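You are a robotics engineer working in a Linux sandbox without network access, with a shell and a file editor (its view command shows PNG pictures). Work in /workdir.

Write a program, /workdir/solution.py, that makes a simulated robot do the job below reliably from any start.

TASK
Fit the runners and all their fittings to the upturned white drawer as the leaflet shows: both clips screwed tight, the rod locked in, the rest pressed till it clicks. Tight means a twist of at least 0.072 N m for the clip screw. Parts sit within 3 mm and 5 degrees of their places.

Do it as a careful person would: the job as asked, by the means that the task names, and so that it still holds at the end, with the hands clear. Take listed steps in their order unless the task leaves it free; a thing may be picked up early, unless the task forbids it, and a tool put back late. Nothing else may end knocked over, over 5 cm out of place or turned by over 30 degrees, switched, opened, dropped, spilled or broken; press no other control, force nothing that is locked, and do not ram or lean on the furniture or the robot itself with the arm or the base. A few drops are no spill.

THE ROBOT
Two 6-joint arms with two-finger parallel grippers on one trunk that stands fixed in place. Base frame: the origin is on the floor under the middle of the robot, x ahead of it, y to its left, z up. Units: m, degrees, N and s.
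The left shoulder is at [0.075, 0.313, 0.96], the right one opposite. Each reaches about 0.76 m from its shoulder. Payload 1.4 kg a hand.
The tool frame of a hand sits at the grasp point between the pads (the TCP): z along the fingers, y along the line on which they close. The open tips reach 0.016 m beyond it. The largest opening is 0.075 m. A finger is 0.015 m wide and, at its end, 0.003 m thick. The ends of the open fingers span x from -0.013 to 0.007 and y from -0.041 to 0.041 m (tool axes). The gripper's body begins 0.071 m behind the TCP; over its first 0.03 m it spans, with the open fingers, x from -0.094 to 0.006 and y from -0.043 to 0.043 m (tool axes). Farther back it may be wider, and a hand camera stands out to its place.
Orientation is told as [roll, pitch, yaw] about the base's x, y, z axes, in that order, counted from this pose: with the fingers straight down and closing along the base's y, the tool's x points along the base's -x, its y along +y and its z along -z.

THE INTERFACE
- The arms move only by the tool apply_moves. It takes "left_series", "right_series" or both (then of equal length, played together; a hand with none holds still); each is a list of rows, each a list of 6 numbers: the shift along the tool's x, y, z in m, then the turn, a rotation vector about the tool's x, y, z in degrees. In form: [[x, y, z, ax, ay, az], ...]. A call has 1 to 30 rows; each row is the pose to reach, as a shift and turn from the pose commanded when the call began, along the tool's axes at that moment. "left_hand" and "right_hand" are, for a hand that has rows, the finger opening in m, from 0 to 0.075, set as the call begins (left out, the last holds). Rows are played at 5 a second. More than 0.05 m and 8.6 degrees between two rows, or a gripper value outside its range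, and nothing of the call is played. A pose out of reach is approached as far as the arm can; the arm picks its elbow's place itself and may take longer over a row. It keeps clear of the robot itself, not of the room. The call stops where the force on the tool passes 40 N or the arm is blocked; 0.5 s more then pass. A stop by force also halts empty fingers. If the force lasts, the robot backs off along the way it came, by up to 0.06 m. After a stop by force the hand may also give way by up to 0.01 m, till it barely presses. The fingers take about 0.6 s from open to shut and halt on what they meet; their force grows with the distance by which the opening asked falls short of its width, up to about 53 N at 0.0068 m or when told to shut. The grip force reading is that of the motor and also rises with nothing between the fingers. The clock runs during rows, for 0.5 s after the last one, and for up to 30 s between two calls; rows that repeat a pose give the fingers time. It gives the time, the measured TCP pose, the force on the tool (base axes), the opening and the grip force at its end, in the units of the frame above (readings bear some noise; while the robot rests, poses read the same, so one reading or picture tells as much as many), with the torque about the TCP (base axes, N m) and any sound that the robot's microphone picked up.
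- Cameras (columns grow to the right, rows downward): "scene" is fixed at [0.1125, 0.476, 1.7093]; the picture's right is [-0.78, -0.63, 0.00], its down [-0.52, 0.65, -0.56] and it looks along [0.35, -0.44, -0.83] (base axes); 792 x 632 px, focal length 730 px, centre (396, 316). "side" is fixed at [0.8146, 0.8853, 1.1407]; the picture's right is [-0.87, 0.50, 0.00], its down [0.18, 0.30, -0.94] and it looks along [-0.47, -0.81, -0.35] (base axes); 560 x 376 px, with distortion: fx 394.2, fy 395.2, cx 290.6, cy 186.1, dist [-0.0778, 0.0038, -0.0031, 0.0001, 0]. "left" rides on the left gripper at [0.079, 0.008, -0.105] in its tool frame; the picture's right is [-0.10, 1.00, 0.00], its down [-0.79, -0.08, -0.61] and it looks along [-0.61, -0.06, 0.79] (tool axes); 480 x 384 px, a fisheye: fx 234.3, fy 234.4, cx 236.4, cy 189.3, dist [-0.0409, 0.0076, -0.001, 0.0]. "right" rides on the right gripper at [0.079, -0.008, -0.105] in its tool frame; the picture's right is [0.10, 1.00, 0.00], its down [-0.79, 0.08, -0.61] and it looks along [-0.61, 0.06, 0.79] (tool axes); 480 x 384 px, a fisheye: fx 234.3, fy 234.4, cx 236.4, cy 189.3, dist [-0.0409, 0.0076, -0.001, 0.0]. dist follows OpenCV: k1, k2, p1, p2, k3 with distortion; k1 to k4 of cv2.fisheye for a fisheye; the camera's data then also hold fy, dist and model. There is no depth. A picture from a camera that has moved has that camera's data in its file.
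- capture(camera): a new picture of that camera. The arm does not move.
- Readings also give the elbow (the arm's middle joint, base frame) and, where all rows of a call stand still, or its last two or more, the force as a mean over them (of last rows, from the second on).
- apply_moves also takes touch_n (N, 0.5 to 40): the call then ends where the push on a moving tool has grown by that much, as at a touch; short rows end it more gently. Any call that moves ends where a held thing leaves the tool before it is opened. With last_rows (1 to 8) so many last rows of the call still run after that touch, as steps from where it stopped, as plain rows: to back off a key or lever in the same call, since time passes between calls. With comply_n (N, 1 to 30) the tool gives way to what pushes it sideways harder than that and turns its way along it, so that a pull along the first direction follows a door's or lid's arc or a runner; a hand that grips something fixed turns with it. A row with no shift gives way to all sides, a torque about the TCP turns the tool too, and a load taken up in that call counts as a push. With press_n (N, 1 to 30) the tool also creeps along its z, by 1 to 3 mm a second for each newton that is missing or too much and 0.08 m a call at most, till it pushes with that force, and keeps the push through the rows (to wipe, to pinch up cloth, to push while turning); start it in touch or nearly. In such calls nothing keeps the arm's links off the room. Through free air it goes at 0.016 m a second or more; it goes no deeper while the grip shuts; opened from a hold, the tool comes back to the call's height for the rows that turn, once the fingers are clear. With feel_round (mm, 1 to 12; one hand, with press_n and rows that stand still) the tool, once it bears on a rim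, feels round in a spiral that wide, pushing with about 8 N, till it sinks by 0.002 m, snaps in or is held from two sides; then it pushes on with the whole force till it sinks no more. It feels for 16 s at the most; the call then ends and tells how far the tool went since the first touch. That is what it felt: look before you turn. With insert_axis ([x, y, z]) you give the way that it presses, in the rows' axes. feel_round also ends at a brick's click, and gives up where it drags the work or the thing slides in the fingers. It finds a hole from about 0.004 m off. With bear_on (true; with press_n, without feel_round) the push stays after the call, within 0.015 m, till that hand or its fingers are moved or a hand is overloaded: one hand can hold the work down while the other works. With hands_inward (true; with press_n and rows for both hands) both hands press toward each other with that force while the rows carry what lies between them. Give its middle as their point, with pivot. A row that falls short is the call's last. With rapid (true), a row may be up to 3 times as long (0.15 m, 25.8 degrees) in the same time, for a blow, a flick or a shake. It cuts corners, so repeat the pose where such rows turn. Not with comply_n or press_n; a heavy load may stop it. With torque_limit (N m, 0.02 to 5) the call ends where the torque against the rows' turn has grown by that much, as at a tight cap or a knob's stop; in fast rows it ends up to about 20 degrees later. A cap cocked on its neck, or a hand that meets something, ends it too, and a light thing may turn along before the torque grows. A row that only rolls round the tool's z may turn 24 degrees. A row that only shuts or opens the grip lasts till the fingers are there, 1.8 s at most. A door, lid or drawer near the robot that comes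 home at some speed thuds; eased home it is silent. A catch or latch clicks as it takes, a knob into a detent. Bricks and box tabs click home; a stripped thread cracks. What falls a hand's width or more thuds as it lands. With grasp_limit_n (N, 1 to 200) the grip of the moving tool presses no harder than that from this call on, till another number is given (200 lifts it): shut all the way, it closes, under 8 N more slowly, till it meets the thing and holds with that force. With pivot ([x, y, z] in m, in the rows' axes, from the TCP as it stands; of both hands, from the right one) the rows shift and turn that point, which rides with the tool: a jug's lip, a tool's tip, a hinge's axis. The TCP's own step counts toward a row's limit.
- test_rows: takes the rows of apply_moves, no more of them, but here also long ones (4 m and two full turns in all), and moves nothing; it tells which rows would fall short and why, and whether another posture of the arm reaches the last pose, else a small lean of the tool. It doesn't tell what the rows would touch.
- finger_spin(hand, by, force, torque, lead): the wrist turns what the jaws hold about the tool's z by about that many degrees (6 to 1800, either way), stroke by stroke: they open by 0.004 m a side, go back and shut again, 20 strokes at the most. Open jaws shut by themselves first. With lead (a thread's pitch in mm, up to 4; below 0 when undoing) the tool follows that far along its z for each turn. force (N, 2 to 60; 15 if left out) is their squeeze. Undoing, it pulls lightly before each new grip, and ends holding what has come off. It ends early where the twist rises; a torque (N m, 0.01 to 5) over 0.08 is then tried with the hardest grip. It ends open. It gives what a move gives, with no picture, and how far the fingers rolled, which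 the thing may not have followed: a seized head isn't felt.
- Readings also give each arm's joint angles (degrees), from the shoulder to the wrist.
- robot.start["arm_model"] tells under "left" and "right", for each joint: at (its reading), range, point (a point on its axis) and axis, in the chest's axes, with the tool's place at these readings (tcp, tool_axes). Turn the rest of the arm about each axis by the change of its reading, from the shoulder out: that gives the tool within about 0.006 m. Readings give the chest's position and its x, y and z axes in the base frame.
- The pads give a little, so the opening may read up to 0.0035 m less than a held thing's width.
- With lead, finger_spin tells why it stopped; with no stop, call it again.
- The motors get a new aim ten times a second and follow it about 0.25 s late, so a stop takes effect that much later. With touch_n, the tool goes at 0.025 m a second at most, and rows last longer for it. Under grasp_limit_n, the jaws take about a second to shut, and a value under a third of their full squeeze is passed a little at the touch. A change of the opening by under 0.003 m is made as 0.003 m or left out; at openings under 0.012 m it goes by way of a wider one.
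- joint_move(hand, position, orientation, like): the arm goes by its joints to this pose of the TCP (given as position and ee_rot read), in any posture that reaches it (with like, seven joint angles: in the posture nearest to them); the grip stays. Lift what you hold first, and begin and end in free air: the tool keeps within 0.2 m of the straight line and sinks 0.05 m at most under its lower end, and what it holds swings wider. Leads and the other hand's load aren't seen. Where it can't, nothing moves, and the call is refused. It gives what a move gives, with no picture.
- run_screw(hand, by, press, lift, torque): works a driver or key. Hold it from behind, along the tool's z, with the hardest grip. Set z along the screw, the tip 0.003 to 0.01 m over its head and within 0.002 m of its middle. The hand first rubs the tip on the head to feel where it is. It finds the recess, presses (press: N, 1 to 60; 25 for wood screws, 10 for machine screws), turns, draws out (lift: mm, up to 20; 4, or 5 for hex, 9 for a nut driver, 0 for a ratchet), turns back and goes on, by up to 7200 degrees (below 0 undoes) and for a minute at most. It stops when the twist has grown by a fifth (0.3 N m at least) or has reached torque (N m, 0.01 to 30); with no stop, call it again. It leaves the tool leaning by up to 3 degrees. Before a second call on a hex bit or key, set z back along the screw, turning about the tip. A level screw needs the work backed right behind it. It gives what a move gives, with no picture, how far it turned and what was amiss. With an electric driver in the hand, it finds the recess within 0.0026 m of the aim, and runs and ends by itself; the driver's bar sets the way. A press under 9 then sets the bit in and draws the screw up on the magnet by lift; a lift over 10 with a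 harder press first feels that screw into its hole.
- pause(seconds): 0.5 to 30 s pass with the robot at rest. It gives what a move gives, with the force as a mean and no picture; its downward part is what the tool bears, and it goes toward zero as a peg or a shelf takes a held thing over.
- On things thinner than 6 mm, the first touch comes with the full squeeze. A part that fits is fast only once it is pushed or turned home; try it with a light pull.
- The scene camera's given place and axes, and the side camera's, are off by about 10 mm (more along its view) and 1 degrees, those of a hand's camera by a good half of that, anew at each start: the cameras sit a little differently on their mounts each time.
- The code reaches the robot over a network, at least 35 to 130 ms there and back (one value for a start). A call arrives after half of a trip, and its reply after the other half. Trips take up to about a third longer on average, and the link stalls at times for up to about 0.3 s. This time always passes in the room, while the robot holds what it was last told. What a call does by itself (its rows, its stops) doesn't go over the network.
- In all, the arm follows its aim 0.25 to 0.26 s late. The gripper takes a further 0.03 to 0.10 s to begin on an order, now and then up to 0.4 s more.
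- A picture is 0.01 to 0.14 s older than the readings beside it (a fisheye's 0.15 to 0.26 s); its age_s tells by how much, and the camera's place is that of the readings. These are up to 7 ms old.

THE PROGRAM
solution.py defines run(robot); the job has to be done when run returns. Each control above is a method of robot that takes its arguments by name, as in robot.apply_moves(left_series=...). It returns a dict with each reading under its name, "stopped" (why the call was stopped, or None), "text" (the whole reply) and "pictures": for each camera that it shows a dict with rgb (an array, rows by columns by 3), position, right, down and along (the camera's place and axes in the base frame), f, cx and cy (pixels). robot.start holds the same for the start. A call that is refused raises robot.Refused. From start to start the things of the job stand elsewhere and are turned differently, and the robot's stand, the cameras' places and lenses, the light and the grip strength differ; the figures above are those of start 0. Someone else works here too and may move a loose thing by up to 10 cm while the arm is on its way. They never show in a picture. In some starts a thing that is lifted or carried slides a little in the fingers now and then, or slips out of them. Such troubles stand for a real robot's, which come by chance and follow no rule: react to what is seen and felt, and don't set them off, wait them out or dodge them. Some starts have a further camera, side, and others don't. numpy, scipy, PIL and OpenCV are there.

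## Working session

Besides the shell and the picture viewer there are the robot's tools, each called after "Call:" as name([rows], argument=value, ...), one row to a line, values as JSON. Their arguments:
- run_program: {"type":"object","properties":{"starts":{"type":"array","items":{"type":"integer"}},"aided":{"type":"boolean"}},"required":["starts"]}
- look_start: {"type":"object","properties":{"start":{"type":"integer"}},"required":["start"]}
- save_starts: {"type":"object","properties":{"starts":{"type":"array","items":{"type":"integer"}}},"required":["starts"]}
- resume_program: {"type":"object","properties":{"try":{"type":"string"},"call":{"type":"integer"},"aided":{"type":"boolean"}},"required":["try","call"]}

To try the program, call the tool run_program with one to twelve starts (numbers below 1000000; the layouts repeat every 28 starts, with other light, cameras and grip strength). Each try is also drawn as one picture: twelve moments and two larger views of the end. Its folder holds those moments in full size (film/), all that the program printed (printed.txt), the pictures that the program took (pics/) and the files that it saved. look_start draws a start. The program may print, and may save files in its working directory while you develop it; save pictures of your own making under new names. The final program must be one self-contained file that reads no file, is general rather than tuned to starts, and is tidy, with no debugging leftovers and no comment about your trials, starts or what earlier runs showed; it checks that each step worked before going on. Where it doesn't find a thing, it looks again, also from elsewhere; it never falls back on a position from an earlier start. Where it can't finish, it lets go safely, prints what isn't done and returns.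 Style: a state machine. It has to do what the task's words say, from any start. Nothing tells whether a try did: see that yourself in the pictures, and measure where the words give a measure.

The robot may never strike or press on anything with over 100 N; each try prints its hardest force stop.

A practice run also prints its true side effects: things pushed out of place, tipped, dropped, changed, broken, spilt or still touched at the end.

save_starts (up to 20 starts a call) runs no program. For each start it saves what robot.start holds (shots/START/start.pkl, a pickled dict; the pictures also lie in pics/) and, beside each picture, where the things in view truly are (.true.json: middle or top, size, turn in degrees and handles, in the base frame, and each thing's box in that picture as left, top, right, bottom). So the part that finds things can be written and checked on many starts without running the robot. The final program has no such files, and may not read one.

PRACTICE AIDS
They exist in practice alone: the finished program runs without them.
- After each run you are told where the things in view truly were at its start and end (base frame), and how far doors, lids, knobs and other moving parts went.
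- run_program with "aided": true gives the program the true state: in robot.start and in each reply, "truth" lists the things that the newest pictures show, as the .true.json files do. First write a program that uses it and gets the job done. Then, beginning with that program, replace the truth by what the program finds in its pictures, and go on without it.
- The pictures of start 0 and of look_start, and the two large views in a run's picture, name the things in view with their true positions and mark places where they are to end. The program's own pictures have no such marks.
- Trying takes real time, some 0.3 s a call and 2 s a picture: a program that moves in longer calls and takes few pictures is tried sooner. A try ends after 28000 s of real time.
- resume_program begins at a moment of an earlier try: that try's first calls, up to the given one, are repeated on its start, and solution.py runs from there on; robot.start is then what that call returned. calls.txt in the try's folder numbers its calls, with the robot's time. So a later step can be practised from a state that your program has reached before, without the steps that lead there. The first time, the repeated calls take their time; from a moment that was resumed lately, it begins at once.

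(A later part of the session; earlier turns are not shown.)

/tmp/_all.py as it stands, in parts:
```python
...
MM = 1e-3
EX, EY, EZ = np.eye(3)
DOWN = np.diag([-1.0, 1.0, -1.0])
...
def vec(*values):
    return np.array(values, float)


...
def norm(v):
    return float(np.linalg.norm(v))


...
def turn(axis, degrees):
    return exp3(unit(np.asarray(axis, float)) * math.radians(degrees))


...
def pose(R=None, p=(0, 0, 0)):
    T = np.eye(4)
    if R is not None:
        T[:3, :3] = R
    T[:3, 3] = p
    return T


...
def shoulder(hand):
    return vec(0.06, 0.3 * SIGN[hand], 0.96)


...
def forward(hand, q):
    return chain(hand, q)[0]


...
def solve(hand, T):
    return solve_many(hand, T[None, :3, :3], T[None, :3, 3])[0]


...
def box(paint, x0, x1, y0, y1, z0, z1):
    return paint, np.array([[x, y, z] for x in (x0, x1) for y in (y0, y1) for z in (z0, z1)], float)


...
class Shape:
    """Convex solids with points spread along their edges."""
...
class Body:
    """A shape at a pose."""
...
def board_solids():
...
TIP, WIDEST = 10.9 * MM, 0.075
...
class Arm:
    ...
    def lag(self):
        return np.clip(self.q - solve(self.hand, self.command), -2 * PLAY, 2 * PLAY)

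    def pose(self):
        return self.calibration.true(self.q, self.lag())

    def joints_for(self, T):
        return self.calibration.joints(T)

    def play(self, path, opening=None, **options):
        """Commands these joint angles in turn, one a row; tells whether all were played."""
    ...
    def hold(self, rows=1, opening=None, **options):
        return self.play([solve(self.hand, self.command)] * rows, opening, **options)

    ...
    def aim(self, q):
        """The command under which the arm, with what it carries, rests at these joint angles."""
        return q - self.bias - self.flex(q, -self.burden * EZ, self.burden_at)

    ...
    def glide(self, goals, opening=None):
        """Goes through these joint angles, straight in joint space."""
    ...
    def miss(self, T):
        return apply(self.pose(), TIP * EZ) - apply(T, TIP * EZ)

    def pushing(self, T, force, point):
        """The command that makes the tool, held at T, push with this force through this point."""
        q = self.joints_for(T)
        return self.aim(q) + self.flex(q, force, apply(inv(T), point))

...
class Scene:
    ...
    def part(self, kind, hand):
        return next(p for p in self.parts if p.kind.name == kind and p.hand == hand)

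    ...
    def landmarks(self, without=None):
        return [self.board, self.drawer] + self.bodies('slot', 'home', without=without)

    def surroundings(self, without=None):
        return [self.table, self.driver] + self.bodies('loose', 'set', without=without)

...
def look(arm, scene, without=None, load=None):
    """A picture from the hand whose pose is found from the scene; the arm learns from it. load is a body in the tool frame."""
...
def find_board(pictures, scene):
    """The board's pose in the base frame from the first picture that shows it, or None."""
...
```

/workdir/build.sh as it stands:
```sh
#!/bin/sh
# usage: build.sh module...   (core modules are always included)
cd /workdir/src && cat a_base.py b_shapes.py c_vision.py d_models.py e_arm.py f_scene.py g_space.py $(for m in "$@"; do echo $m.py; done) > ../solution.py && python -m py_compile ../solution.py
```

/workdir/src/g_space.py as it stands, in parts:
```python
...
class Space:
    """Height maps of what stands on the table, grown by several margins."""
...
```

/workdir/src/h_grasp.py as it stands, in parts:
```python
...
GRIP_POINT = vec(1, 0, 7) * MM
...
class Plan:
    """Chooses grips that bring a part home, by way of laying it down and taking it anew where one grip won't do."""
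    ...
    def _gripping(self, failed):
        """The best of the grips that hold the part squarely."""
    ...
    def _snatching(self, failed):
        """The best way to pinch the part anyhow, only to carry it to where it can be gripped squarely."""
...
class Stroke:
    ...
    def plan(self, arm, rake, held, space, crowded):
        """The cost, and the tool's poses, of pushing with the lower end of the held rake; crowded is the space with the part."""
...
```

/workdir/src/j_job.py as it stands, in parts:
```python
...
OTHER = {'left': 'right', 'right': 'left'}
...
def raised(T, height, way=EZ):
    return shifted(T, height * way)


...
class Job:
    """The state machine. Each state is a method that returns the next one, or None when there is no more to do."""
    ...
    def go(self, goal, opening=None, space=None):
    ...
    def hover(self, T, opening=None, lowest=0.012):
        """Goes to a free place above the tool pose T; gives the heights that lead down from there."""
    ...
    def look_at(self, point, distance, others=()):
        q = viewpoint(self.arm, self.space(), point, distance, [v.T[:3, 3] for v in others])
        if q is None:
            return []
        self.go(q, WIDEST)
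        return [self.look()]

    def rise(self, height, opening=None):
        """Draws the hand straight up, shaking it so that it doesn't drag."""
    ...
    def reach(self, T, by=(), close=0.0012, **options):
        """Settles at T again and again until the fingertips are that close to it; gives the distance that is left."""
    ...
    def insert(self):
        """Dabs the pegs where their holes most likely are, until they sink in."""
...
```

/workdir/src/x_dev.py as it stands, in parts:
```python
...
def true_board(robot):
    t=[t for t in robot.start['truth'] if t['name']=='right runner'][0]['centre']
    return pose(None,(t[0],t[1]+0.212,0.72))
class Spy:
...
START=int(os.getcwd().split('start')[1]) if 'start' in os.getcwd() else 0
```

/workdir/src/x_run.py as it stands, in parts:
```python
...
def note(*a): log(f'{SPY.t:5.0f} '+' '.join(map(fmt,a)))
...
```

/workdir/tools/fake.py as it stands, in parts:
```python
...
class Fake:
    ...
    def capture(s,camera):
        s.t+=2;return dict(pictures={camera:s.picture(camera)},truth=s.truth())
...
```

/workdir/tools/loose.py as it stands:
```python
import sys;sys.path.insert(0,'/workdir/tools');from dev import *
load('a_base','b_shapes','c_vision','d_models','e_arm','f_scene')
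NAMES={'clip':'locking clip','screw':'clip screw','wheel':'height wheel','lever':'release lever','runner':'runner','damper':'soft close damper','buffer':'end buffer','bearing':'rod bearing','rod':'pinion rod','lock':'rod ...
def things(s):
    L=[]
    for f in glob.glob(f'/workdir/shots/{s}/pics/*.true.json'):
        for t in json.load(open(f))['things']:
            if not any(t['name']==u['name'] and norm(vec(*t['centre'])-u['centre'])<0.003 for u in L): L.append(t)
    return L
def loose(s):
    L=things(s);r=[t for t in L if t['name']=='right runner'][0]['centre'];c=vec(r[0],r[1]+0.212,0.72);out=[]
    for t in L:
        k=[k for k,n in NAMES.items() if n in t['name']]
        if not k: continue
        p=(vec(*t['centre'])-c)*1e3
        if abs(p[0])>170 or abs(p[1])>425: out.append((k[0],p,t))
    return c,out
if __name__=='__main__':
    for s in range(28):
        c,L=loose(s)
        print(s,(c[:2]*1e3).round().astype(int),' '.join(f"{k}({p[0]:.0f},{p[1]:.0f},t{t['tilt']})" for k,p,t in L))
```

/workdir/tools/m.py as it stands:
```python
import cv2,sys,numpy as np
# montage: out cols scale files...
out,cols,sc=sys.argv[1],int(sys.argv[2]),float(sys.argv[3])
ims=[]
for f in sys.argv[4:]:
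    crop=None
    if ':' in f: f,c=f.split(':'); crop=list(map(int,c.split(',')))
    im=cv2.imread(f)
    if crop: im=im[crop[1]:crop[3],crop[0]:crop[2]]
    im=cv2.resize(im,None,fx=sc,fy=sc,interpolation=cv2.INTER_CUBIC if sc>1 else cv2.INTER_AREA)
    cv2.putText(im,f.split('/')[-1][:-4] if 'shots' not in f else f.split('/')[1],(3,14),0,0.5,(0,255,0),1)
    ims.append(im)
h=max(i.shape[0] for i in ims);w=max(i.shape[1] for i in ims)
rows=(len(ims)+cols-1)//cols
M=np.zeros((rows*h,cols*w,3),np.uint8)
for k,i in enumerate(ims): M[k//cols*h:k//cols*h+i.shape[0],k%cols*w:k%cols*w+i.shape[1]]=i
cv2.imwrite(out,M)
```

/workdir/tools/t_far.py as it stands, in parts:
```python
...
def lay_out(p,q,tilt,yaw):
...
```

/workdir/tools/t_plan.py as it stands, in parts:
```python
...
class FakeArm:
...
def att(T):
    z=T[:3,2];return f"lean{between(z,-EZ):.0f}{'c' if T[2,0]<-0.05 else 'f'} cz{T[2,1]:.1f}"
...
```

```bash
cd /workdir; cat src/c_vision.py; python tools/loose.py | cut -c1-260
```

```text
# ---------------------------------------------------------------- pictures and edge fitting

class View:
    """A picture with its lens and the camera's pose T; own holds the bodies that ride with the camera."""

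    def __init__(self, picture):
        self.rgb = np.asarray(picture['rgb'], np.float32)
        self.height, self.width = self.rgb.shape[:2]
        self.focal = vec(picture['f'], picture.get('fy', picture['f']))
        self.middle = vec(picture['cx'], picture['cy'])
        self.model = picture.get('model', 'pinhole')
        self.dist = np.asarray(picture.get('dist', np.zeros(5)), float)
        axes = np.array([picture[k] for k in ('right', 'down', 'along')], float).T
        self.T = pose(Rotation.from_matrix(axes).as_matrix(), picture['position'])
        self.own, self.others, self.colours = [], [], None
        self.gain = np.ones(3, np.float32)
        self._slopes = {}

    def slopes(self, sigma):
        if sigma not in self._slopes:
            soft = cv2.GaussianBlur(self.rgb, (0, 0), sigma)
            self._slopes[sigma] = [cv2.Scharr(soft, -1, dx, 1 - dx, scale=1 / 32) for dx in (1, 0)]
        return self._slopes[sigma]

    def _bent(self, a):
        k, a2 = self.dist, a * a
        return a * (1 + a2 * (k[0] + a2 * (k[1] + a2 * (k[2] + a2 * k[3]))))

    def _distort(self, u):
        k1, k2, p1, p2, k3 = self.dist
        x, y = u[:, 0], u[:, 1]
        r2 = np.minimum(x * x + y * y, 2.0)
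        s = 1 + r2 * (k1 + r2 * (k2 + r2 * k3))
        return np.c_[x * s + 2 * p1 * x * y + p2 * (r2 + 2 * x * x), y * s + p1 * (r2 + 2 * y * y) + 2 * p2 * x * y]

    def project(self, points):
        c = (np.atleast_2d(points) - self.T[:3, 3]) @ self.T[:3, :3]
        if self.model == 'fisheye':
            r = np.maximum(np.hypot(c[:, 0], c[:, 1]), 1e-9)
            u = c[:, :2] * (self._bent(np.minimum(np.arctan2(r, c[:, 2]), 1.8)) / r)[:, None]
        else:
            u = self._distort(c[:, :2] / np.maximum(c[:, 2:], 1e-4))
        return u * self.focal + self.middle

    def rays(self, pixels):
        u = (np.atleast_2d(pixels) - self.middle) / self.focal
        if self.model == 'fisheye':
            r = np.maximum(np.hypot(u[:, 0], u[:, 1]), 1e-9)
            a = r.copy()
            for _ in range(6):
                a += r - self._bent(a)
            c = np.c_[u * (np.sin(a) / r)[:, None], np.cos(a)]
        else:
            v = u.copy()
            for _ in range(6):
                v += u - self._distort(v)
            c = np.c_[v, np.ones(len(v))]
            c /= np.linalg.norm(c, axis=1, keepdims=True)
        return c @ self.T[:3, :3].T

    def inside(self, pixels, margin=3):
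        x, y = pixels[:, 0], pixels[:, 1]
        ok = (x > margin) & (y > margin) & (x < self.width - 1 - margin) & (y < self.height - 1 - margin)
        if self.model == 'fisheye':
            ok &= np.hypot(x - self.middle[0], y - self.middle[1]) < 1.05 * self.focal[0] - margin
        return ok

    def riders(self):
        return [b.moved(self.T) for b in self.own] + self.others

    def sample(self, image, pixels, how=cv2.INTER_LINEAR):
        p = np.asarray(pixels, np.float32)
        return cv2.remap(image, p[..., 0], p[..., 1], how, borderMode=cv2.BORDER_REPLICATE)


def shade(paint, normal):
    """The colour that a face of this paint and facing is expected to show."""
    return COLOURS[paint] * (0.68 + 0.32 * normal[:, 2:3]).astype(np.float32)


class Edges:
    """The edge points of the moving bodies that a view should show, with the colours on both sides."""

    def __init__(self, view, moving, fixed, most=900):
        eye = view.T[:3, 3]
        points, tangents, ids = [], [], []
        for b, body in enumerate(moving):
            s, R = body.shape, body.T[:3, :3]
            to_eye = (eye - body.T[:3, 3]) @ R - s.points
            f1, f2 = (to_eye * s.n1).sum(1) > 0, (to_eye * s.n2).sum(1) > 0
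            keep = np.flatnonzero((f1 != f2) | (f1 & s.crease))
            points.append(apply(body.T, s.points[keep]))
            tangents.append(s.tangents[keep] @ R.T)
            ids.append(np.c_[np.full(len(keep), b), s.owner[keep], keep])
        P, tangent, ids = np.vstack(points), np.vstack(tangents), np.vstack(ids)
        px, dist = view.project(P), np.linalg.norm(P - eye, axis=1)
        along = view.project(P + 1e-4 * tangent) - px
        length = np.linalg.norm(along, axis=1)
        keep = np.flatnonzero(view.inside(px) & (length > 0.2e-4 * view.focal[0] / dist))
        cell = np.c_[px[keep] // 2, np.arctan2(along[keep, 1], along[keep, 0]) % math.pi // 0.8, dist[keep] // 0.004]
        keep = keep[np.unique(cell @ [1, 1e3, 1e6, 1e7], return_index=True)[1]]
        if len(keep) > 2 * most:
            keep = np.random.default_rng(0).choice(keep, 2 * most, replace=False)
        P, tangent, ids, px, dist = P[keep], tangent[keep], ids[keep], px[keep], dist[keep]
        normal = np.c_[-along[keep, 1], along[keep, 0]] / length[keep, None]
        offsets = vec(-0.35, 0.35, -2.2, 2.2)
        rays = view.rays((px[None] + offsets[:, None, None] * normal[None]).reshape(-1, 2))
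        met = cast(eye, rays, list(moving) + list(fixed))
        depth, which, part, paint = (m.reshape(4, -1) for m in met[:4])
        facing = met[4].reshape(4, -1, 3)
        slack = 0.0003 + 2.0 * dist / view.focal[0]
        mine = (which[:2] == ids[:, 0]) & (part[:2] == ids[:, 1]) & (np.abs(depth[:2] - dist) < slack)
        seen = mine.any(0) & (depth[:2] > dist - slack).all(0)
        dull = (paint == PAINT['hand']) | (paint == PAINT['black'])
        alike = lambda i, j: (paint[i] == paint[j]) & ((facing[i] * facing[j]).sum(1) > 0.8) | dull[i] & dull[j]
        keep = np.flatnonzero(seen & ~alike(2, 3) & ~(alike(0, 1) & (alike(0, 2) | alike(1, 3))))
        self.view, self.P, self.tangent, self.ids = view, P[keep], tangent[keep], ids[keep]
        self.paints = paint[2:, keep]
        self.colours = [shade(paint[i, keep], facing[i, keep]) * view.gain for i in (2, 3)]
        step = self.colours[1] - self.colours[0]
        size = np.linalg.norm(step, axis=1)
        self.signed = (size > 0.22 * np.linalg.norm(self.colours[0] + self.colours[1], axis=1) / 2) \
            & ((self.paints > 0).all(0) | (self.paints == PAINT['hand']).any(0))
        self.step = np.where(self.signed[:, None], step / np.maximum(size, 1e-6)[:, None], 0.577).astype(np.float32)
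        self.crease = self.paints[0] == self.paints[1]
        self.clean = ((paint[0] == paint[2]) & (paint[1] == paint[3]))[keep]
        self.weight = np.where(self.clean, 1.0, 0.3) * np.where(self.crease, 0.5, 1.0)

    def __len__(self):
        return len(self.P)

    def place(self, M):
        P = apply(M, self.P)
        px = self.view.project(P)
        along = self.view.project(P + 1e-4 * self.tangent @ M[:3, :3].T) - px
        along /= np.maximum(np.linalg.norm(along, axis=1, keepdims=True), 1e-9)
        return P, px, np.c_[-along[:, 1], along[:, 0]]

    def response(self, pixels, normal, sigma):
        """How strongly the picture shows each expected edge at these pixels (points by places)."""
        gx, gy = (self.view.sample(g, pixels) for g in self.view.slopes(sigma))
        n = normal.astype(np.float32)[:, None, None, :]
        across, along = gx * n[..., 0] + gy * n[..., 1], gy * n[..., 0] - gx * n[..., 1]
        size = np.sqrt((across * across).sum(2))
        signed = (across * self.step[:, None]).sum(2)
        value = np.where(self.signed[:, None], size * np.clip(2.5 * signed / (size + 1e-6) + 0.25, 0, 1), size)
        return value, np.maximum(value - np.sqrt((along * along).sum(2)), 0)

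    def search(self, M, reach):
        """The nearest convincing edge across each point: its pixel, normal and weight."""
        _, px, normal = self.place(M)
        s = np.arange(-math.ceil(reach) - 1, math.ceil(reach) + 1.1, 0.5)
        value, pure = self.response(px[:, None] + s[None, :, None] * normal[:, None], normal, 0.7)
        mid = value[:, 2:-2]
        peak = (mid >= value[:, 1:-3]) & (mid > value[:, 3:-1])
        merit = pure[:, 2:-2] ** 2 / (pure[:, 2:-2] ** 2 + (4.0 * self.view.gain.mean()) ** 2)
        rank = peak * merit * (1 + 0.02 * np.minimum(mid, 25)) * np.exp(-0.5 * (s[2:-2] / (0.7 * reach)) ** 2)
        best, i = rank.argmax(1), np.arange(len(px))
        a, b, c = value[i, best], value[i, best + 2], value[i, best + 4]
        offset = s[best + 2] + np.clip(0.5 * (a - c) / np.minimum(a - 2 * b + c, -1e-6), -0.5, 0.5)
        found = px + offset[:, None] * normal
        return found, normal, merit[i, best] * peak[i, best] * self.view.inside(found, 2)

    def linear(self, M, found, normal, centre):
        """Misses in pixels, and their change with a shift and a turn about centre."""
        P = apply(M, self.P)
        px = self.view.project(P)
        G = np.stack([((self.view.project(P + 1e-5 * e) - px) * normal).sum(1) for e in np.eye(3)], 1) / 1e-5
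        return ((found - px) * normal).sum(1), np.hstack([G, np.cross(P - centre, G)])


def nudge(x, centre):
    R = exp3(x[3:])
    return pose(R, centre + x[:3] - R @ centre)


def offset_of(M, centre):
    return np.r_[apply(M, centre) - centre, log3(M[:3, :3])]


def stiffness(shift, degrees, R=np.eye(3)):
    """A prior's information matrix from its spreads along and about the axes of R."""
    spread = np.r_[np.broadcast_to(shift, 3), np.radians(np.broadcast_to(degrees, 3))]
    B = np.kron(np.eye(2), R)
    return B @ np.diag(spread ** -2.0) @ B.T


class Fit:
    """The rigid motion M that lays the moving bodies' edges on those of the pictures."""

    def __init__(self, views, moving, fixed, centre, prior, start=None, reaches=(6, 4, 2.5, 1.5), most=900):
        M = np.eye(4) if start is None else start
        self.M, self.score, self.count, self.covariance = M, 0.0, 0, np.linalg.inv(prior)
        sets, basis = [], None
        for reach in reaches:
            if basis is None or self._drift(sets, M @ inv(basis)) > 1.0:
                now, basis = [b.moved(M) for b in moving], M
                sets = [e for e in (Edges(v, now, fixed + v.riders(), most) for v in views) if len(e) > 3]
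            if not sets:
                return
            found = [e.search(M @ inv(basis), reach) for e in sets]
            for width in (0.5 * reach, 0.3 * reach, 0.25 * reach):
                H, g = prior.copy(), -prior @ offset_of(M, centre)
                pivot, misses = apply(M, centre), []
                for e, (px, normal, merit) in zip(sets, found):
                    miss, J = e.linear(M @ inv(basis), px, normal, pivot)
                    w = merit * e.weight / (1 + (miss / max(width, 0.5)) ** 2) ** 2
                    w = w / (0.35 ** 2 * (2 + len(e) / 40))
                    H += J.T @ (J * w[:, None])
                    g += J.T @ (w * miss)
                    misses.append(miss)
                M = nudge(np.linalg.solve(H, g), pivot) @ M
        self.M, self.sets, self.covariance = M, sets, np.linalg.inv(H)
        self.agree = [f[2] * np.exp(-0.5 * (miss / 0.7) ** 2) for f, miss in zip(found, misses)]
        self.count = sum(len(e) for e in sets)
        self.score = float(sum(a @ e.weight for a, e in zip(self.agree, sets)) / sum(e.weight.sum() for e in sets))

    @staticmethod
    def _drift(sets, M):
        return max(np.abs(e.view.project(apply(M, e.P)) - e.view.project(e.P)).max() for e in sets)


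def best_swings(view, moving, fixed, reach, rolls=(0,), keep=1):
    """Turns of the bodies about the camera that best lay their edges on the picture's, found by trying."""
    edges = Edges(view, moving, fixed + view.riders(), 250)
    if len(edges) < 8:
        return [np.eye(4)]
    s = np.arange(-reach, reach + 0.1, 2.0) / view.focal[0]
    grid = np.array([[a, b, math.radians(r)] for r in rolls for a in s for b in s])
    _, px, normal = edges.place(np.eye(4))
    eye, axes = view.T[:3, 3], view.T[:3, :3]
    flow = np.stack([(edges.place(nudge(np.r_[0, 0, 0, 0.01 * axes[:, k]], eye))[1] - px) / 0.01 for k in range(3)], 1)
    pure = edges.response(px[:, None] + grid @ flow, normal, 1.4)[1]
    total = edges.weight @ (pure ** 2 / (pure ** 2 + (4.0 * view.gain.mean()) ** 2))
    swings = []
    for _ in range(keep):
        best = grid[total.argmax()]
        swings.append(nudge(np.r_[0, 0, 0, axes @ best], eye))
        total[np.abs(grid - best)[:, :2].max(1) < 5 / view.focal[0]] = -1
    return swings


def best_moves(view, moving, centre, prior):
    """Some motions of the bodies that lay their edges on the picture's, found by trying ever nearer to the best ones."""
    edges, rng = Edges(view, moving, [], 120), np.random.default_rng(0)
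    _, px, normal = edges.place(np.eye(4))
    flow = np.stack([(edges.place(nudge(1e-3 * e, centre))[1] - px) / 1e-3 for e in np.eye(6)], 1)
    best = np.zeros((1, 6))
    for size, sigma in ((1.0, 4), (0.3, 2.5), (0.15, 1.6)):
        tried = np.repeat(best, 4000 // len(best), 0) + size * rng.multivariate_normal(np.zeros(6), np.linalg.inv(prior), 4000)
        pure = edges.response(px[:, None] + tried @ flow, normal, sigma)[1]
        best = tried[np.argsort(-edges.weight @ (pure ** 2 / (pure ** 2 + (12 / sigma) ** 2)))[:40]]
    return [nudge(x, centre) for x in best[:9:4]]
0 [503  55] lever(197,185,t90) buffer(188,348,t91) bearing(198,95,t90) buffer(193,-338,t91)
1 [503 -65] lever(189,196,t90) wheel(50,446,t90) buffer(-187,274,t91) lever(184,-308,t90) buffer(187,-152,t91)
2 [453 -15] lever(-23,452,t90) buffer(-107,447,t91) bearing(76,451,t90) lock(198,344,t0) wheel(8,-453,t90) buffer(186,-95,t91)
3 [ 503 -115] clip(181,160,t36) wheel(-67,439,t38) buffer(189,337,t91) bearing(67,442,t113) buffer(-89,-445,t180) damper(189,-389,t90)
4 [ 353 -115] buffer(65,444,t91) bearing(191,232,t90) buffer(-146,-445,t145)
5 [453  35] wheel(216,375,t180) buffer(-79,444,t91) damper(192,298,t90) wheel(-184,-367,t42) buffer(187,-383,t91)
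6 [503 -15] buffer(-136,441,t91) bearing(-190,409,t90) wheel(188,-174,t0) buffer(207,-308,t91)
7 [553 -65] wheel(-185,402,t38) bearing(195,182,t90) buffer(-186,-264,t91)
8 [553 -15] wheel(-50,442,t38) buffer(26,444,t50) lock(192,259,t25) wheel(-185,-362,t38) buffer(-129,-443,t91)
9 [353  35] lever(197,256,t167) wheel(-165,440,t38) buffer(185,290,t91) wheel(-75,-438,t60) buffer(-53,-447,t91)
10 [453 -65] lock(43,444,t8) wheel(-188,-144,t90) buffer(-65,-445,t91)
11 [453  85] wheel(204,358,t180) buffer(-190,201,t91) bearing(-106,442,t113) lock(183,211,t51) buffer(192,-377,t180)
12 [ 503 -115] wheel(-183,246,t48) buffer(-184,435,t91) lock(189,276,t43) wheel(-145,-443,t0) buffer(-187,-362,t91)
13 [503 -65] damper(189,73,t90) bearing(-13,442,t113) lock(195,333,t0) lever(-78,-446,t90)
14 [353  85] screw(-185,330,t82) lever(189,285,t90) wheel(-183,383,t53) buffer(-47,461,t91) buffer(186,-278,t91)
15 [353 -15] wheel(-75,446,t90) runner(208,367,t90) buffer(21,-442,t91)
16 [ 403 -115] wheel(-143,443,t90) buffer(32,457,t91) wheel(216,-275,t180) buffer(-193,-359,t91)
17 [ 453 -115] buffer(-165,446,t180) lever(189,-281,t167) wheel(199,-181,t90) buffer(-187,-360,t91)
18 [503  35] wheel(-158,472,t180) buffer(189,389,t91) damper(191,306,t90) lever(196,-367,t90) wheel(10,-439,t46)
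19 [453  85] buffer(-25,443,t91) bearing(-66,450,t90) lock(190,363,t0) buffer(24,-443,t91)
20 [353 -15] clip(181,-305,t34) screw(39,486,t82) lever(-39,448,t90) buffer(61,448,t91) bearing(193,192,t90)
21 [553 -65] wheel(-157,438,t59) buffer(186,193,t91) bearing(-19,449,t90) lever(-137,-440,t90) wheel(-184,-385,t90)
22 [403 -65] wheel(35,445,t90) buffer(-187,322,t91) bearing(194,66,t90) wheel(-185,-267,t38) buffer(-187,-307,t91)
23 [503  35] lever(192,327,t90) buffer(-30,444,t91) wheel(185,-243,t38) buffer(-188,-115,t91)
24 [503  35] buffer(-75,458,t91) bearing(61,455,t90) lever(-191,-352,t90) buffer(-187,-386,t145) damper(193,-243,t90)
25 [453  35] buffer(-78,441,t91) bearing(86,452,t90) wheel(-184,-332,t44)
26 [503  35] wheel(-89,438,t47) buffer(193,312,t91) bearing(45,449,t90) wheel(-183,-371,t48) buffer(206,-279,t91)
27 [403  35] bearing(-163,445,t90) lever(-16,-441,t90) wheel(190,-220,t90) buffer(-190,-257,t91)
```

```bash
cd /workdir; grep -h "END" runs/027_*/log.txt | cut -c1-150; grep -h "^   #" runs/027_*/log.txt | grep -v "{'heard'[^,]*}$" | sed 's/^ *#[0-9]* t=[0-9]* //; s/[0-9][0-9.]*/N/g' | cut -c1-330 | sort | uniq -c | sort -rn | head -14; for s in 0 3 14 19 22 25; do grep " reach " runs/027_start$s/log.txt | head -8 | tail -1; done
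```

```text
 2766 END sim 2766 calls 1331 real 3684 cpu 222 rss 324 apply_moves 2947 capture 501
 2748 END sim 2748 calls 1267 real 4244 cpu 196 rss 405 apply_moves 3668 capture 369
 2764 END sim 2764 calls 1261 real 4432 cpu 184 rss 354 apply_moves 3898 capture 335
 2718 END sim 2718 calls 1157 real 4249 cpu 271 rss 455 apply_moves 3633 capture 327
 2710 END sim 2710 calls 1274 real 3938 cpu 196 rss 365 apply_moves 3328 capture 401
 2882 END sim 2882 calls 1383 real 3867 cpu 248 rss 351 apply_moves 3142 capture 461
 2905 END sim 2905 calls 1393 real 4552 cpu 320 rss 421 apply_moves 3711 capture 502
      7 apply_moves {'stopped': 'stopped in row N (right hand): the torque grew by the amount asked; the commanded pose is now the measured one', 'stopped in row N (right hand)': 'the torque grew by the amount asked; the commanded pose is now the measured one'}
      7 apply_moves {'right hand out of reach, approached as far as the arm can': 'row N (row N: joint N at its end (N is at the shoulder); short by N m and N degrees)'}
      6 apply_moves {'stopped': 'stopped in row N (left hand): the torque grew by the amount asked; the commanded pose is now the measured one', 'stopped in row N (left hand)': 'the torque grew by the amount asked; the commanded pose is now the measured one'}
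      6 apply_moves {'left hand out of reach, approached as far as the arm can': "row N (row N: the arm would meet the robot's body; short by N m and N degrees)"}
      5 apply_moves {'stopped': 'stopped in row N (left hand): the held thing left the tool; the commanded pose is now the measured one', 'stopped in row N (left hand)': 'the held thing left the tool; the commanded pose is now the measured one'}
      5 apply_moves {'right hand out of reach, approached as far as the arm can': "row N (row N: the arm would meet the robot's body; short by N m and N degrees)"}
      4 apply_moves {'stopped': 'stopped in row N (left hand): the force on the tool passed its limit at N N (the readings are from after the stop); the commanded pose is now the measured one', 'stopped in row N (left hand)': 'the force on the tool passed its limit at N N (the readings are from after the stop); the commanded pose is now
      2 apply_moves {'stopped': 'stopped in row N (right hand): the held thing left the tool; the commanded pose is now the measured one', 'stopped in row N (right hand)': 'the held thing left the tool; the commanded pose is now the measured one'}
      2 apply_moves {'stopped': 'stopped in row N (right hand): the arm was blocked; the commanded pose is now the measured one', 'heard': 'snap', 'stopped in row N (right hand)': 'the arm was blocked; the commanded pose is now the measured one'}
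      2 apply_moves {'left hand out of reach, approached as far as the arm can': 'row N (row N: joint N at its end (N is at the shoulder); short by N m and N degrees)'}
      1 apply_moves {'stopped': 'stopped in row N (right hand): the force on the tool passed its limit at N N (the readings are from after the stop); the commanded pose is now the measured one', 'stopped in row N (right hand)': 'the force on the tool passed its limit at N N (the readings are from after the stop); the commanded pose is n
      1 apply_moves {'stopped': 'stopped in row N (left hand): the held thing left the tool; the commanded pose is now the measured one', 'heard': 'thud', 'stopped in row N (left hand)': 'the held thing left the tool; the commanded pose is now the measured one'}
      1 apply_moves {'stopped': 'stopped in row N (left hand): the arm was blocked; the commanded pose is now the measured one', 'stopped in row N (left hand)': 'the arm was blocked; the commanded pose is now the measured one'}
      1 apply_moves {'left hand out of reach, approached as far as the arm can': "row N (row N: the arm can't take that pose from this posture; short by N m and N degrees)"}
  377 reach 0 [0.0 0.4 0.7] [0.0 2.8 2.6 -2.7 0.2 2.0]
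  574 reach 6 [-1.3 -0.4 -1.9] [-4.4 6.6 2.6 0.4 -5.4 -3.0]
  294 reach 0 [0.9 -1.8 0.7] [-0.8 1.5 0.8 2.7 1.0 1.6]
  289 reach 1 [-0.0 0.3 1.2] [0.7 0.8 -2.8 3.7 2.0 -0.0]
  316 reach 0 [0.6 0.5 -0.8] [0.2 4.0 -1.4 2.9 0.0 1.8]
  299 reach 0 [0.6 -0.6 0.7] [-0.6 1.2 -0.6 1.8 0.4 1.3]
```

```bash
cd /workdir; cat tools/t_far.py; grep -n "meet the robot" runs/027_start25/log.txt | head -3 | cut -c1-420
```

```text
"""Plans takes for the loose parts of all layouts, with random yaws.  usage: t_far.py half [kinds]"""
import sys;sys.path.insert(0,'/workdir/tools');from t_plan import *
LL=pickle.load(open('/workdir/v/loose.pkl','rb'));scene=Scene();ground=ground_heights()
def lay_out(p,q,tilt,yaw):
    p.state='lost';sp=Space(ground,scene.landmarks()+scene.surroundings()[1:])
    down=min([r for r in p.rests if r[1]>8],key=lambda r:abs(between(r[0],-EZ)-tilt)-0.01*r[1])[0]
    R=turn(EZ,yaw if p.kind.name!='runner' else 90)@facing(down);T=pose(R,q*MM*vec(1,1,0)-R@p.shape.centre*vec(1,1,0)-EZ*(R[2]@p.hull.T).min())
    out=EX*np.sign(q[0]) if abs(q[1])<432 else EY*np.sign(q[1]);T=shifted(T,-out*0.015*(abs(q[0])<199 and abs(q[1])<452))
    for i in range(60):
        P=apply(T,p.shape.points)
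        if (P[:,2]-sp.height(P,0)).min()>-0.001: break
        T=shifted(T,out*MM)
    p.T,p.state=T,'loose';return sp
def cases(half,far=True):
    for s in range(half,28,2):
        c,L=LL[s];board=pose(None,c)
        for k,q,t in L:
            h='left' if q[1]>0 else 'right'
            if (c[0]+q[0]*MM>0.675)!=far: continue
            done=True
            for kk,hh in ORDER:
                p=scene.part(kk,hh);done&=(kk,hh)!=(k,h);p.state,p.T=('home',p.seat) if done else ('slot',p.slot)
            yield s,FakeArm(h,board),scene.part(k,h),q,t
if __name__=='__main__':
  for s,arm,p,q,t in cases(int(sys.argv[1]),len(sys.argv)<3):
    out=[];t0=time.time()
    for yaw in (0,50,90,140,200,290):
        sp=lay_out(p,q,t['tilt'],yaw);k=Plan(arm,p,sp).take()
        out.append('-' if k is None else f"{'S'*k.rough}{k.cost:.0f}"+(f"/{abs(k.tool[2,1]):.1f}" if abs(k.tool[2,1])>0.05 else ''))
    D=norm((arm.calibration.base[:3,3]+shoulder(arm.hand)-q*MM)[:2]);print(s,p.name,q[:2].round(),f"t{t['tilt']} D{D*1e3:.0f}",*out,f'{(time.time()-t0)/6:.1f}s',flush=True)
447:   #498 t=1193 apply_moves {'left hand out of reach, approached as far as the arm can': "row 7 (row 7: the arm would meet the robot's body; short by 0.015 m and 3.0 degrees)"}
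451:   #501 t=1195 apply_moves {'left hand out of reach, approached as far as the arm can': "row 1 (row 1: the arm would meet the robot's body; short by 0.005 m and 1.0 degrees)"}
453:   #503 t=1197 apply_moves {'left hand out of reach, approached as far as the arm can': "row 1 (row 1: the arm would meet the robot's body; short by 0.003 m and 0.0 degrees)"}
```

```bash
cd /workdir; export OMP_NUM_THREADS=1; cat > tools/t_far2.py <<'EOF'
"""strain of the best take for edge parts.  usage: t_far2.py half far|near"""
import sys;sys.path.insert(0,'/workdir/tools');from t_far import *
far=sys.argv[2]=='far'
for s in range(int(sys.argv[1]),28,2):
    c,L=LL[s];board=pose(None,c)
    for k,q,t in L:
        h='left' if q[1]>0 else 'right';arm=FakeArm(h,board)
        D=norm((arm.calibration.base[:3,3]+shoulder(h)-q*MM)[:2])
        if not (D>0.6 if far else D<0.24): continue
        for p in scene.parts: p.state,p.T='slot',p.slot
        p=scene.part(k,h);out=[]
        for yaw in (0,50,90,140,200,290):
            sp=lay_out(p,q,t['tilt'],yaw);pl=Plan(arm,p,sp);pl.onward=np.zeros(len(pl.grips));pl.stages,pl.values=[],[]
            ks=[pl._gripping([]),pl._snatching([])]
            if not far:
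                pl=Plan(FakeArm(OTHER[h],board),p,sp);pl.onward=np.zeros(len(pl.grips));pl.stages,pl.values=[],[];ks+=[pl._gripping([]),pl._snatching([])]
            k2=min(filter(None,ks),key=lambda k:k.strain,default=None)
            out.append('-' if k2 is None else f"{'S'*k2.rough}{'o'*(k2.plan.arm.hand!=h)}{k2.strain:.0f}")
        print(s,k,q[:2].round().astype(int),f"t{t['tilt']} D{D*1e3:.0f}",*out,flush=True)
EOF
sh build.sh i_find h_grasp j_job >/dev/null; (python tools/t_far2.py 0 far > /tmp/a0 &  python tools/t_far2.py 1 far > /tmp/a1; wait); (python tools/t_far2.py 0 near > /tmp/b0 &  python tools/t_far2.py 1 near > /tmp/b1; wait); sort -n /tmp/a0 /tmp/a1; echo; sort -n /tmp/b0 /tmp/b1
```

```text
0 bearing [198  95] t90 D658 - - - - - -
0 buffer [ 193 -338] t91 D636 S5 S5 S8 S6 S5 S6
0 buffer [188 348] t91 D639 - - - - - -
0 lever [197 185] t90 D643 S6 S6 - S8 S6 S6
1 buffer [ 187 -152] t91 D635 3 - - - S5 S7
1 lever [ 184 -308] t90 D631 S10 - - - S7 -
1 lever [189 196] t90 D654 - - - S10 - -
2 buffer [186 -95] t91 D609 - - - - - -
3 buffer [189 337] t91 D637 S9 S9 S8 - - S9
3 clip [181 160] t36 D674 - - - - - -
3 damper [ 189 -389] t90 D664 - - - - - -
5 wheel [216 375] t180 D619 1 1 1 1 1 1
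6 buffer [ 207 -308] t91 D650 S4 S4 S4 S4 3 S4
6 wheel [ 188 -174] t0 D641 S10 S9 S10 S9 S10 S10
7 bearing [195 182] t90 D712 - - - - - -
8 lock [192 259] t25 D687 - - - - - -
11 wheel [204 358] t180 D614 2 2 2 2 2 2
12 lock [189 276] t43 D647 - - - - - -
13 damper [189  73] t90 D696 - - - - - -
13 lock [195 333] t0 D639 S5 S5 S5 S6 S6 S5
18 buffer [189 389] t91 D644 - - - - - -
18 damper [191 306] t90 D635 S5 S4 - S4 2 2
18 lever [ 196 -367] t90 D640 1 S4 2 S4 3 S8
19 lock [190 363] t0 D601 1 S3 1 S3 1 1
21 buffer [186 193] t91 D700 - - - - - -
22 bearing [194  66] t90 D615 - S7 S9 S5 S6 5
23 lever [192 327] t90 D638 S10 S15 - S9 S8 -
23 wheel [ 185 -243] t38 D635 2 S6 S5 S8 S4 S3
24 damper [ 193 -243] t90 D643 - - 5 - S11 S3
26 buffer [ 206 -279] t91 D651 S5 S6 S5 S5 S5 -
26 buffer [193 312] t91 D638 S6 S6 S7 S8 S8 S6
Traceback (most recent call last):
  File "/workdir/tools/t_far2.py", line 16, in <module>
    pl=Plan(FakeArm(OTHER[h],board),p,sp);pl.onward=np.zeros(len(pl.grips));pl.stages,pl.values=[],[];ks+=[pl._gripping([]),pl._snatching([])]
                    ^^^^^
NameError: name 'OTHER' is not defined. Did you mean: 'ORDER'?
Traceback (most recent call last):
  File "/workdir/tools/t_far2.py", line 16, in <module>
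    pl=Plan(FakeArm(OTHER[h],board),p,sp);pl.onward=np.zeros(len(pl.grips));pl.stages,pl.values=[],[];ks+=[pl._gripping([]),pl._snatching([])]
                    ^^^^^
NameError: name 'OTHER' is not defined. Did you mean: 'ORDER'?
```

```bash
cd /workdir; export OMP_NUM_THREADS=1; head -20 tools/t_plan.py | cut -c1-200; cat tools/dev.py | head -20 | cut -c1-200; cat build.sh
```

```text
import sys;sys.path.insert(0,'/workdir/tools');from dev import *
load('a_base','b_shapes','c_vision','d_models','e_arm','f_scene','g_space','i_find','h_grasp')
class FakeArm:
    def __init__(s,hand,board):
        s.hand=hand;s.side=SIGN[hand];s.calibration=Calibration(hand,board);s.gripper=Gripper(hand);s.mount=s.gripper.camera;s.opening=0.03
        s.rest=s.q=solve(hand,pose(DOWN,(0.27,0.42*s.side,0.97)))
ORDER=[(k,h) for ks in(('clip',),('screw',),('lever','wheel'),('runner',),('damper','buffer'),('bearing',),('rod',),('lock',)) for h in SIGN for k in ks if (k,h)!=('rod','right')]
def att(T):
    z=T[:3,2];return f"lean{between(z,-EZ):.0f}{'c' if T[2,0]<-0.05 else 'f'} cz{T[2,1]:.1f}"
if __name__=='__main__':
    scene=Scene();ground=ground_heights()
    for p in scene.parts:
        if p.hand=='left':
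            t0=time.time();p.grips=g=Grips.of(p);print(p.name,len(g),f'{time.time()-t0:.1f}s',np.unique((g.width*1e3).round()),np.percentile(g.cost,[0,25,50,90]).round(1),[(round(between(d,-EZ)),round
    for bx,by in((.353,-.015),(.453,.035),(.503,-.115),(.553,-.065)):
        board=pose(None,(bx,by,.72));arm=FakeArm('left',board);print(bx,by)
        for p in scene.parts: p.state,p.T='slot',p.slot
        for k,h in ORDER:
            p=scene.part(k,h)
            if h=='left':
import sys,json,glob,pickle,os,time
def load(*names):
    src=''.join(open(f'/workdir/src/{n}.py').read() for n in names)
    open('/tmp/_all.py','w').write(src)
    g=sys._getframe(1).f_globals
    exec(compile(src,'/tmp/_all.py','exec'),g)
import cv2,numpy as np
np.set_printoptions(precision=4,suppress=True,linewidth=160)
def pic(f):
    p=json.load(open(f[:-4]+'.json')); p['rgb']=cv2.imread(f)[:,:,::-1].copy(); return p
def draw(view,sets,sc=2,agree=None,crop=None,gamma=0.7):
    im=(np.clip(view.rgb/np.percentile(view.rgb,99),0,1)**gamma*255).astype(np.uint8)[:,:,::-1]
    x0,y0=0,0
    if crop is not None:
        x0,y0,S=int(crop[0]-crop[2]//2),int(crop[1]-crop[2]//2),crop[2]
        im=cv2.copyMakeBorder(im,400,400,400,400,0)[y0+400:y0+400+S,x0+400:x0+400+S]
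    im=cv2.resize(im,None,fx=sc,fy=sc,interpolation=cv2.INTER_CUBIC)
    for k,px in enumerate(sets):
        for i,p in enumerate(px):
            a=1 if agree is None else agree[k][i]
#!/bin/sh
# usage: build.sh module...   (core modules are always included)
cd /workdir/src && cat a_base.py b_shapes.py c_vision.py d_models.py e_arm.py f_scene.py g_space.py $(for m in "$@"; do echo $m.py; done) > ../solution.py && python -m py_compile ../solution.py
```

```bash
cd /workdir; export OMP_NUM_THREADS=1; cat > tools/t_far2.py <<'EOF'
"""strain of the best take for edge parts.  usage: t_far2.py half far|near shrink bend"""
import sys;sys.path.insert(0,'/workdir/tools');from t_far import *
import t_plan
far=sys.argv[2]=='far';shrink=float(sys.argv[3]);t_plan.LEAST_BEND=float(sys.argv[4]);OTHER={'left':'right','right':'left'}
sol=board_solids();sol[0]=box('board',-175+shrink,175-shrink,-430,430,0,18);thin=Body(Shape(sol,4),np.eye(4),'board')
for s in range(int(sys.argv[1]),28,2):
    c,L=LL[s];board=pose(None,c)
    for k,q,t in L:
        h='left' if q[1]>0 else 'right';arm=FakeArm(h,board)
        D=norm((arm.calibration.base[:3,3]+shoulder(h)-q*MM)[:2])
        if not (D>0.605 if far else D<0.26): continue
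        for p in scene.parts: p.state,p.T='slot',p.slot
        p=scene.part(k,h);out=[]
        for yaw in (0,50,90,140,200,290):
            lay_out(p,q,t['tilt'],yaw);sp=Space(ground,[thin]+scene.landmarks(p)[1:]+scene.surroundings(p)[1:])
            pl=Plan(arm,p,sp);pl.onward=np.zeros(len(pl.grips));pl.stages,pl.values=[],[]
            ks=[pl._gripping([]),pl._snatching([])]
            if not far:
                pl=Plan(FakeArm(OTHER[h],board),p,sp);pl.onward=np.zeros(len(pl.grips));pl.stages,pl.values=[],[];ks+=[pl._gripping([]),pl._snatching([])]
            k2=min(filter(None,ks),key=lambda k:k.strain,default=None)
            out.append('-' if k2 is None else f"{'S'*k2.rough}{'o'*(k2.plan.arm.hand!=h)}{k2.strain:.0f}/{att(k2.tool)[4:7]}")
        print(s,k,q[:2].round().astype(int),f"t{t['tilt']} D{D*1e3:.0f}",*out,flush=True)
EOF
(python tools/t_far2.py 0 far 3 5 > /tmp/a0 &  python tools/t_far2.py 1 far 3 5 > /tmp/a1; wait); (python tools/t_far2.py 0 near 3 5 > /tmp/b0 &  python tools/t_far2.py 1 near 3 5 > /tmp/b1; wait); sort -n /tmp/a0 /tmp/a1; echo; sort -n /tmp/b0 /tmp/b1
```

```text
0 bearing [198  95] t90 D658 - - - - - -
0 buffer [ 193 -338] t91 D636 S3/35c S3/35c S4/35c S4/35c S3/35c S4/35c
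0 buffer [188 348] t91 D639 S6/35c S8/35c S7/35c S8/35c S8/35c S5/40c
0 lever [197 185] t90 D643 S6/40c S5/40c S7/40c S5/40c S4/40c S5/40c
1 buffer [ 187 -152] t91 D635 2/40c S8/35c S4/35c S10/35c S4/35c S5/35c
1 lever [ 184 -308] t90 D631 S6/40c S7/35c S10/35c - S4/40c S10/35c
1 lever [189 196] t90 D654 - S11/30f - S9/45c - -
2 buffer [186 -95] t91 D609 - S9/35c - - 5/33c S8/35c
3 buffer [189 337] t91 D637 S4/35c S4/35c S4/35c S4/35c S4/35c S4/35c
3 clip [181 160] t36 D674 - - - - - -
3 damper [ 189 -389] t90 D664 - - - - - -
5 wheel [216 375] t180 D619 1/40c 1/40c 1/40c 1/40c 1/40c 1/40c
6 buffer [ 207 -308] t91 D650 S4/40c S3/40c S3/40c S4/40c 1/40c S3/40c
6 wheel [ 188 -174] t0 D641 S6/40c S5/40c S6/40c S5/40c S6/35c S6/35c
7 bearing [195 182] t90 D712 - - - - - -
8 lock [192 259] t25 D687 - - - - - -
11 wheel [204 358] t180 D614 1/30c 1/30c 1/30c 1/30c 1/30c 1/30c
12 lock [189 276] t43 D647 - - - - - -
13 damper [189  73] t90 D696 - - - - - -
13 lock [195 333] t0 D639 S4/35c S3/35c S3/35c S3/35c 2/40c S4/35c
18 buffer [189 389] t91 D644 S7/40c - - S9/40c - -
18 damper [191 306] t90 D635 S4/40c S3/40c - S4/40c 1/40c 1/40c
18 lever [ 196 -367] t90 D640 0/40c S3/40c 1/40c S3/35c 1/40c S4/35c
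21 buffer [186 193] t91 D700 - - - - - -
22 bearing [194  66] t90 D615 S8/40c S7/40c S7/40c S4/40c 3/40c 3/40c
23 lever [192 327] t90 D638 S7/35c S11/35c S10/35c S7/35c S7/40c S7/35c
23 wheel [ 185 -243] t38 D635 2/41c S4/40c S4/40c S4/40c 2/39c S3/40c
24 damper [ 193 -243] t90 D643 - S7/45c 4/40c - S6/45c S3/40c
26 buffer [ 206 -279] t91 D651 S4/40c S4/40c S4/40c S4/40c S4/40c S4/40c
26 buffer [193 312] t91 D638 S3/35c S3/35c S4/35c S4/35c S4/35c S4/35c

5 wheel [-184 -367] t42 D211 1/9f  S3/10f o4/51c S3/10f 3/14f S4/10f
9 wheel [ -75 -438] t60 D241 S3/15c 2/20f 0/9c  2/20f 2/28f 0/10f
9 wheel [-165  440] t38 D217 2/49f 2/49f 1/22f 1/20c S3/15f 1/21f
10 wheel [-188 -144] t90 D224 So6/15c So5/55c S7/40c 5/30c o2/30c S5/55c
11 buffer [-190  201] t91 D203 S13/50c 6/50c 6/0f  S5/25c S4/15f 8/40f
12 buffer [-184  435] t91 D260 1/0f  1/15c 2/15c 0/10c 2/20c 0/10f
14 screw [-185  330] t82 D158 - - - - - -
14 wheel [-183  383] t53 D201 3/19f 3/62f 3/49f 2/51f 3/62f 3/41f
15 wheel [-75 446] t90 D254 0/0f  2/30f 0/0f  1/30f 1/0f  S3/0f 
16 buffer [-193 -359] t91 D230 1/20c S3/5c  2/15c S3/0f  1/18f 3/0f 
16 wheel [-143  443] t90 D202 0/0f  2/0f  0/0f  1/30f 1/0f  S3/5c 
17 buffer [-165  446] t180 D230 0/10f 0/10f 0/10f 0/10f 0/10f 0/10f
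22 buffer [-187  322] t91 D162 - - - - - -
22 buffer [-187 -307] t91 D172 - - - - S10/25c -
22 wheel [-185 -267] t38 D161 5/19f S6/20f - 5/22f S6/20f -
24 lever [-191 -352] t90 D253 0/0f  0/10c 0/10c 0/20c 0/10c 1/40c
25 wheel [-184 -332] t44 D209 1/9f  S3/10f S4/20f S3/10f 3/14f S4/20f
27 bearing [-163  445] t90 D255 -0/0f  0/20c -0/0f  0/20f -0/10f -0/10f
27 buffer [-190 -257] t91 D172 - - - - - -
```

```bash
cd /workdir; cat > src/x_drag.py <<'EOF'
def run(robot):
    global SPY,BOARD
    SPY=robot=Spy(robot);BOARD=true_board(robot)[:3,3]
    scene=Scene();board=find_board(robot.start['pictures'],scene)
    job=Job(robot,scene,board);arm=job.arm
    arm.glide([solve('left', raised(forward('left', arm.rest), -0.09))]);job.look()
    for p in (vec(-0.06,0.38,0.03),vec(0,0.3,0.03)): job.look_at(p,0.2)
    R={0:turn(EY,-40)@turn(EZ,180)@DOWN,1:turn(EY,-25)@DOWN,2:turn(EY,-35)@turn(EZ,180)@DOWN}[START%3]
    R=R if solve('left',pose(R,(0.45,0.35,0.75)))[5]**2<4 else turn(EY,-25)@DOWN
    P=vec(-0.06,0.395,0.029);T=pose(R,P-R@GRIP_POINT)
    note(att(T),np.degrees(arm.joints_for(T)))
    hs=job.hover(T,0.034,0.025);job.look();job.reach(T,[raised(T,h) for h in hs])
    arm.hold(4,0.0,grasp_limit_n=200);note('shut',arm.width)
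    def tr():
        robot.capture(camera='scene');return [(t['name'][:9],(t['centre']-BOARD)*1e3,t['yaw']) for t in robot.truth if 'runner' in t['name'] or 'drawer' in t['name'] or 'board' in t['name']]
    note(tr());sign=1 if START%3==2 else -1
    for f in (4,8,12,15,18,21,24,28,32):
        ok=arm.play([arm.pushing(T,sign*g*EX,P) for g in (f-2,f-1,f,f,f)])
        note(f,ok,arm.miss(T)*1e3,arm.force,np.degrees(arm.lag()),tr())
        if not ok or abs(arm.miss(T)[0])>0.03: break
    arm.play([arm.aim(arm.q)]*2);arm.hold(3,0.034);job.rise(0.03);note(tr());job.go(arm.rest,WIDEST)
EOF
sh build.sh i_find h_grasp j_job x_dev x_run x_drag
```

```text
(no output)
```

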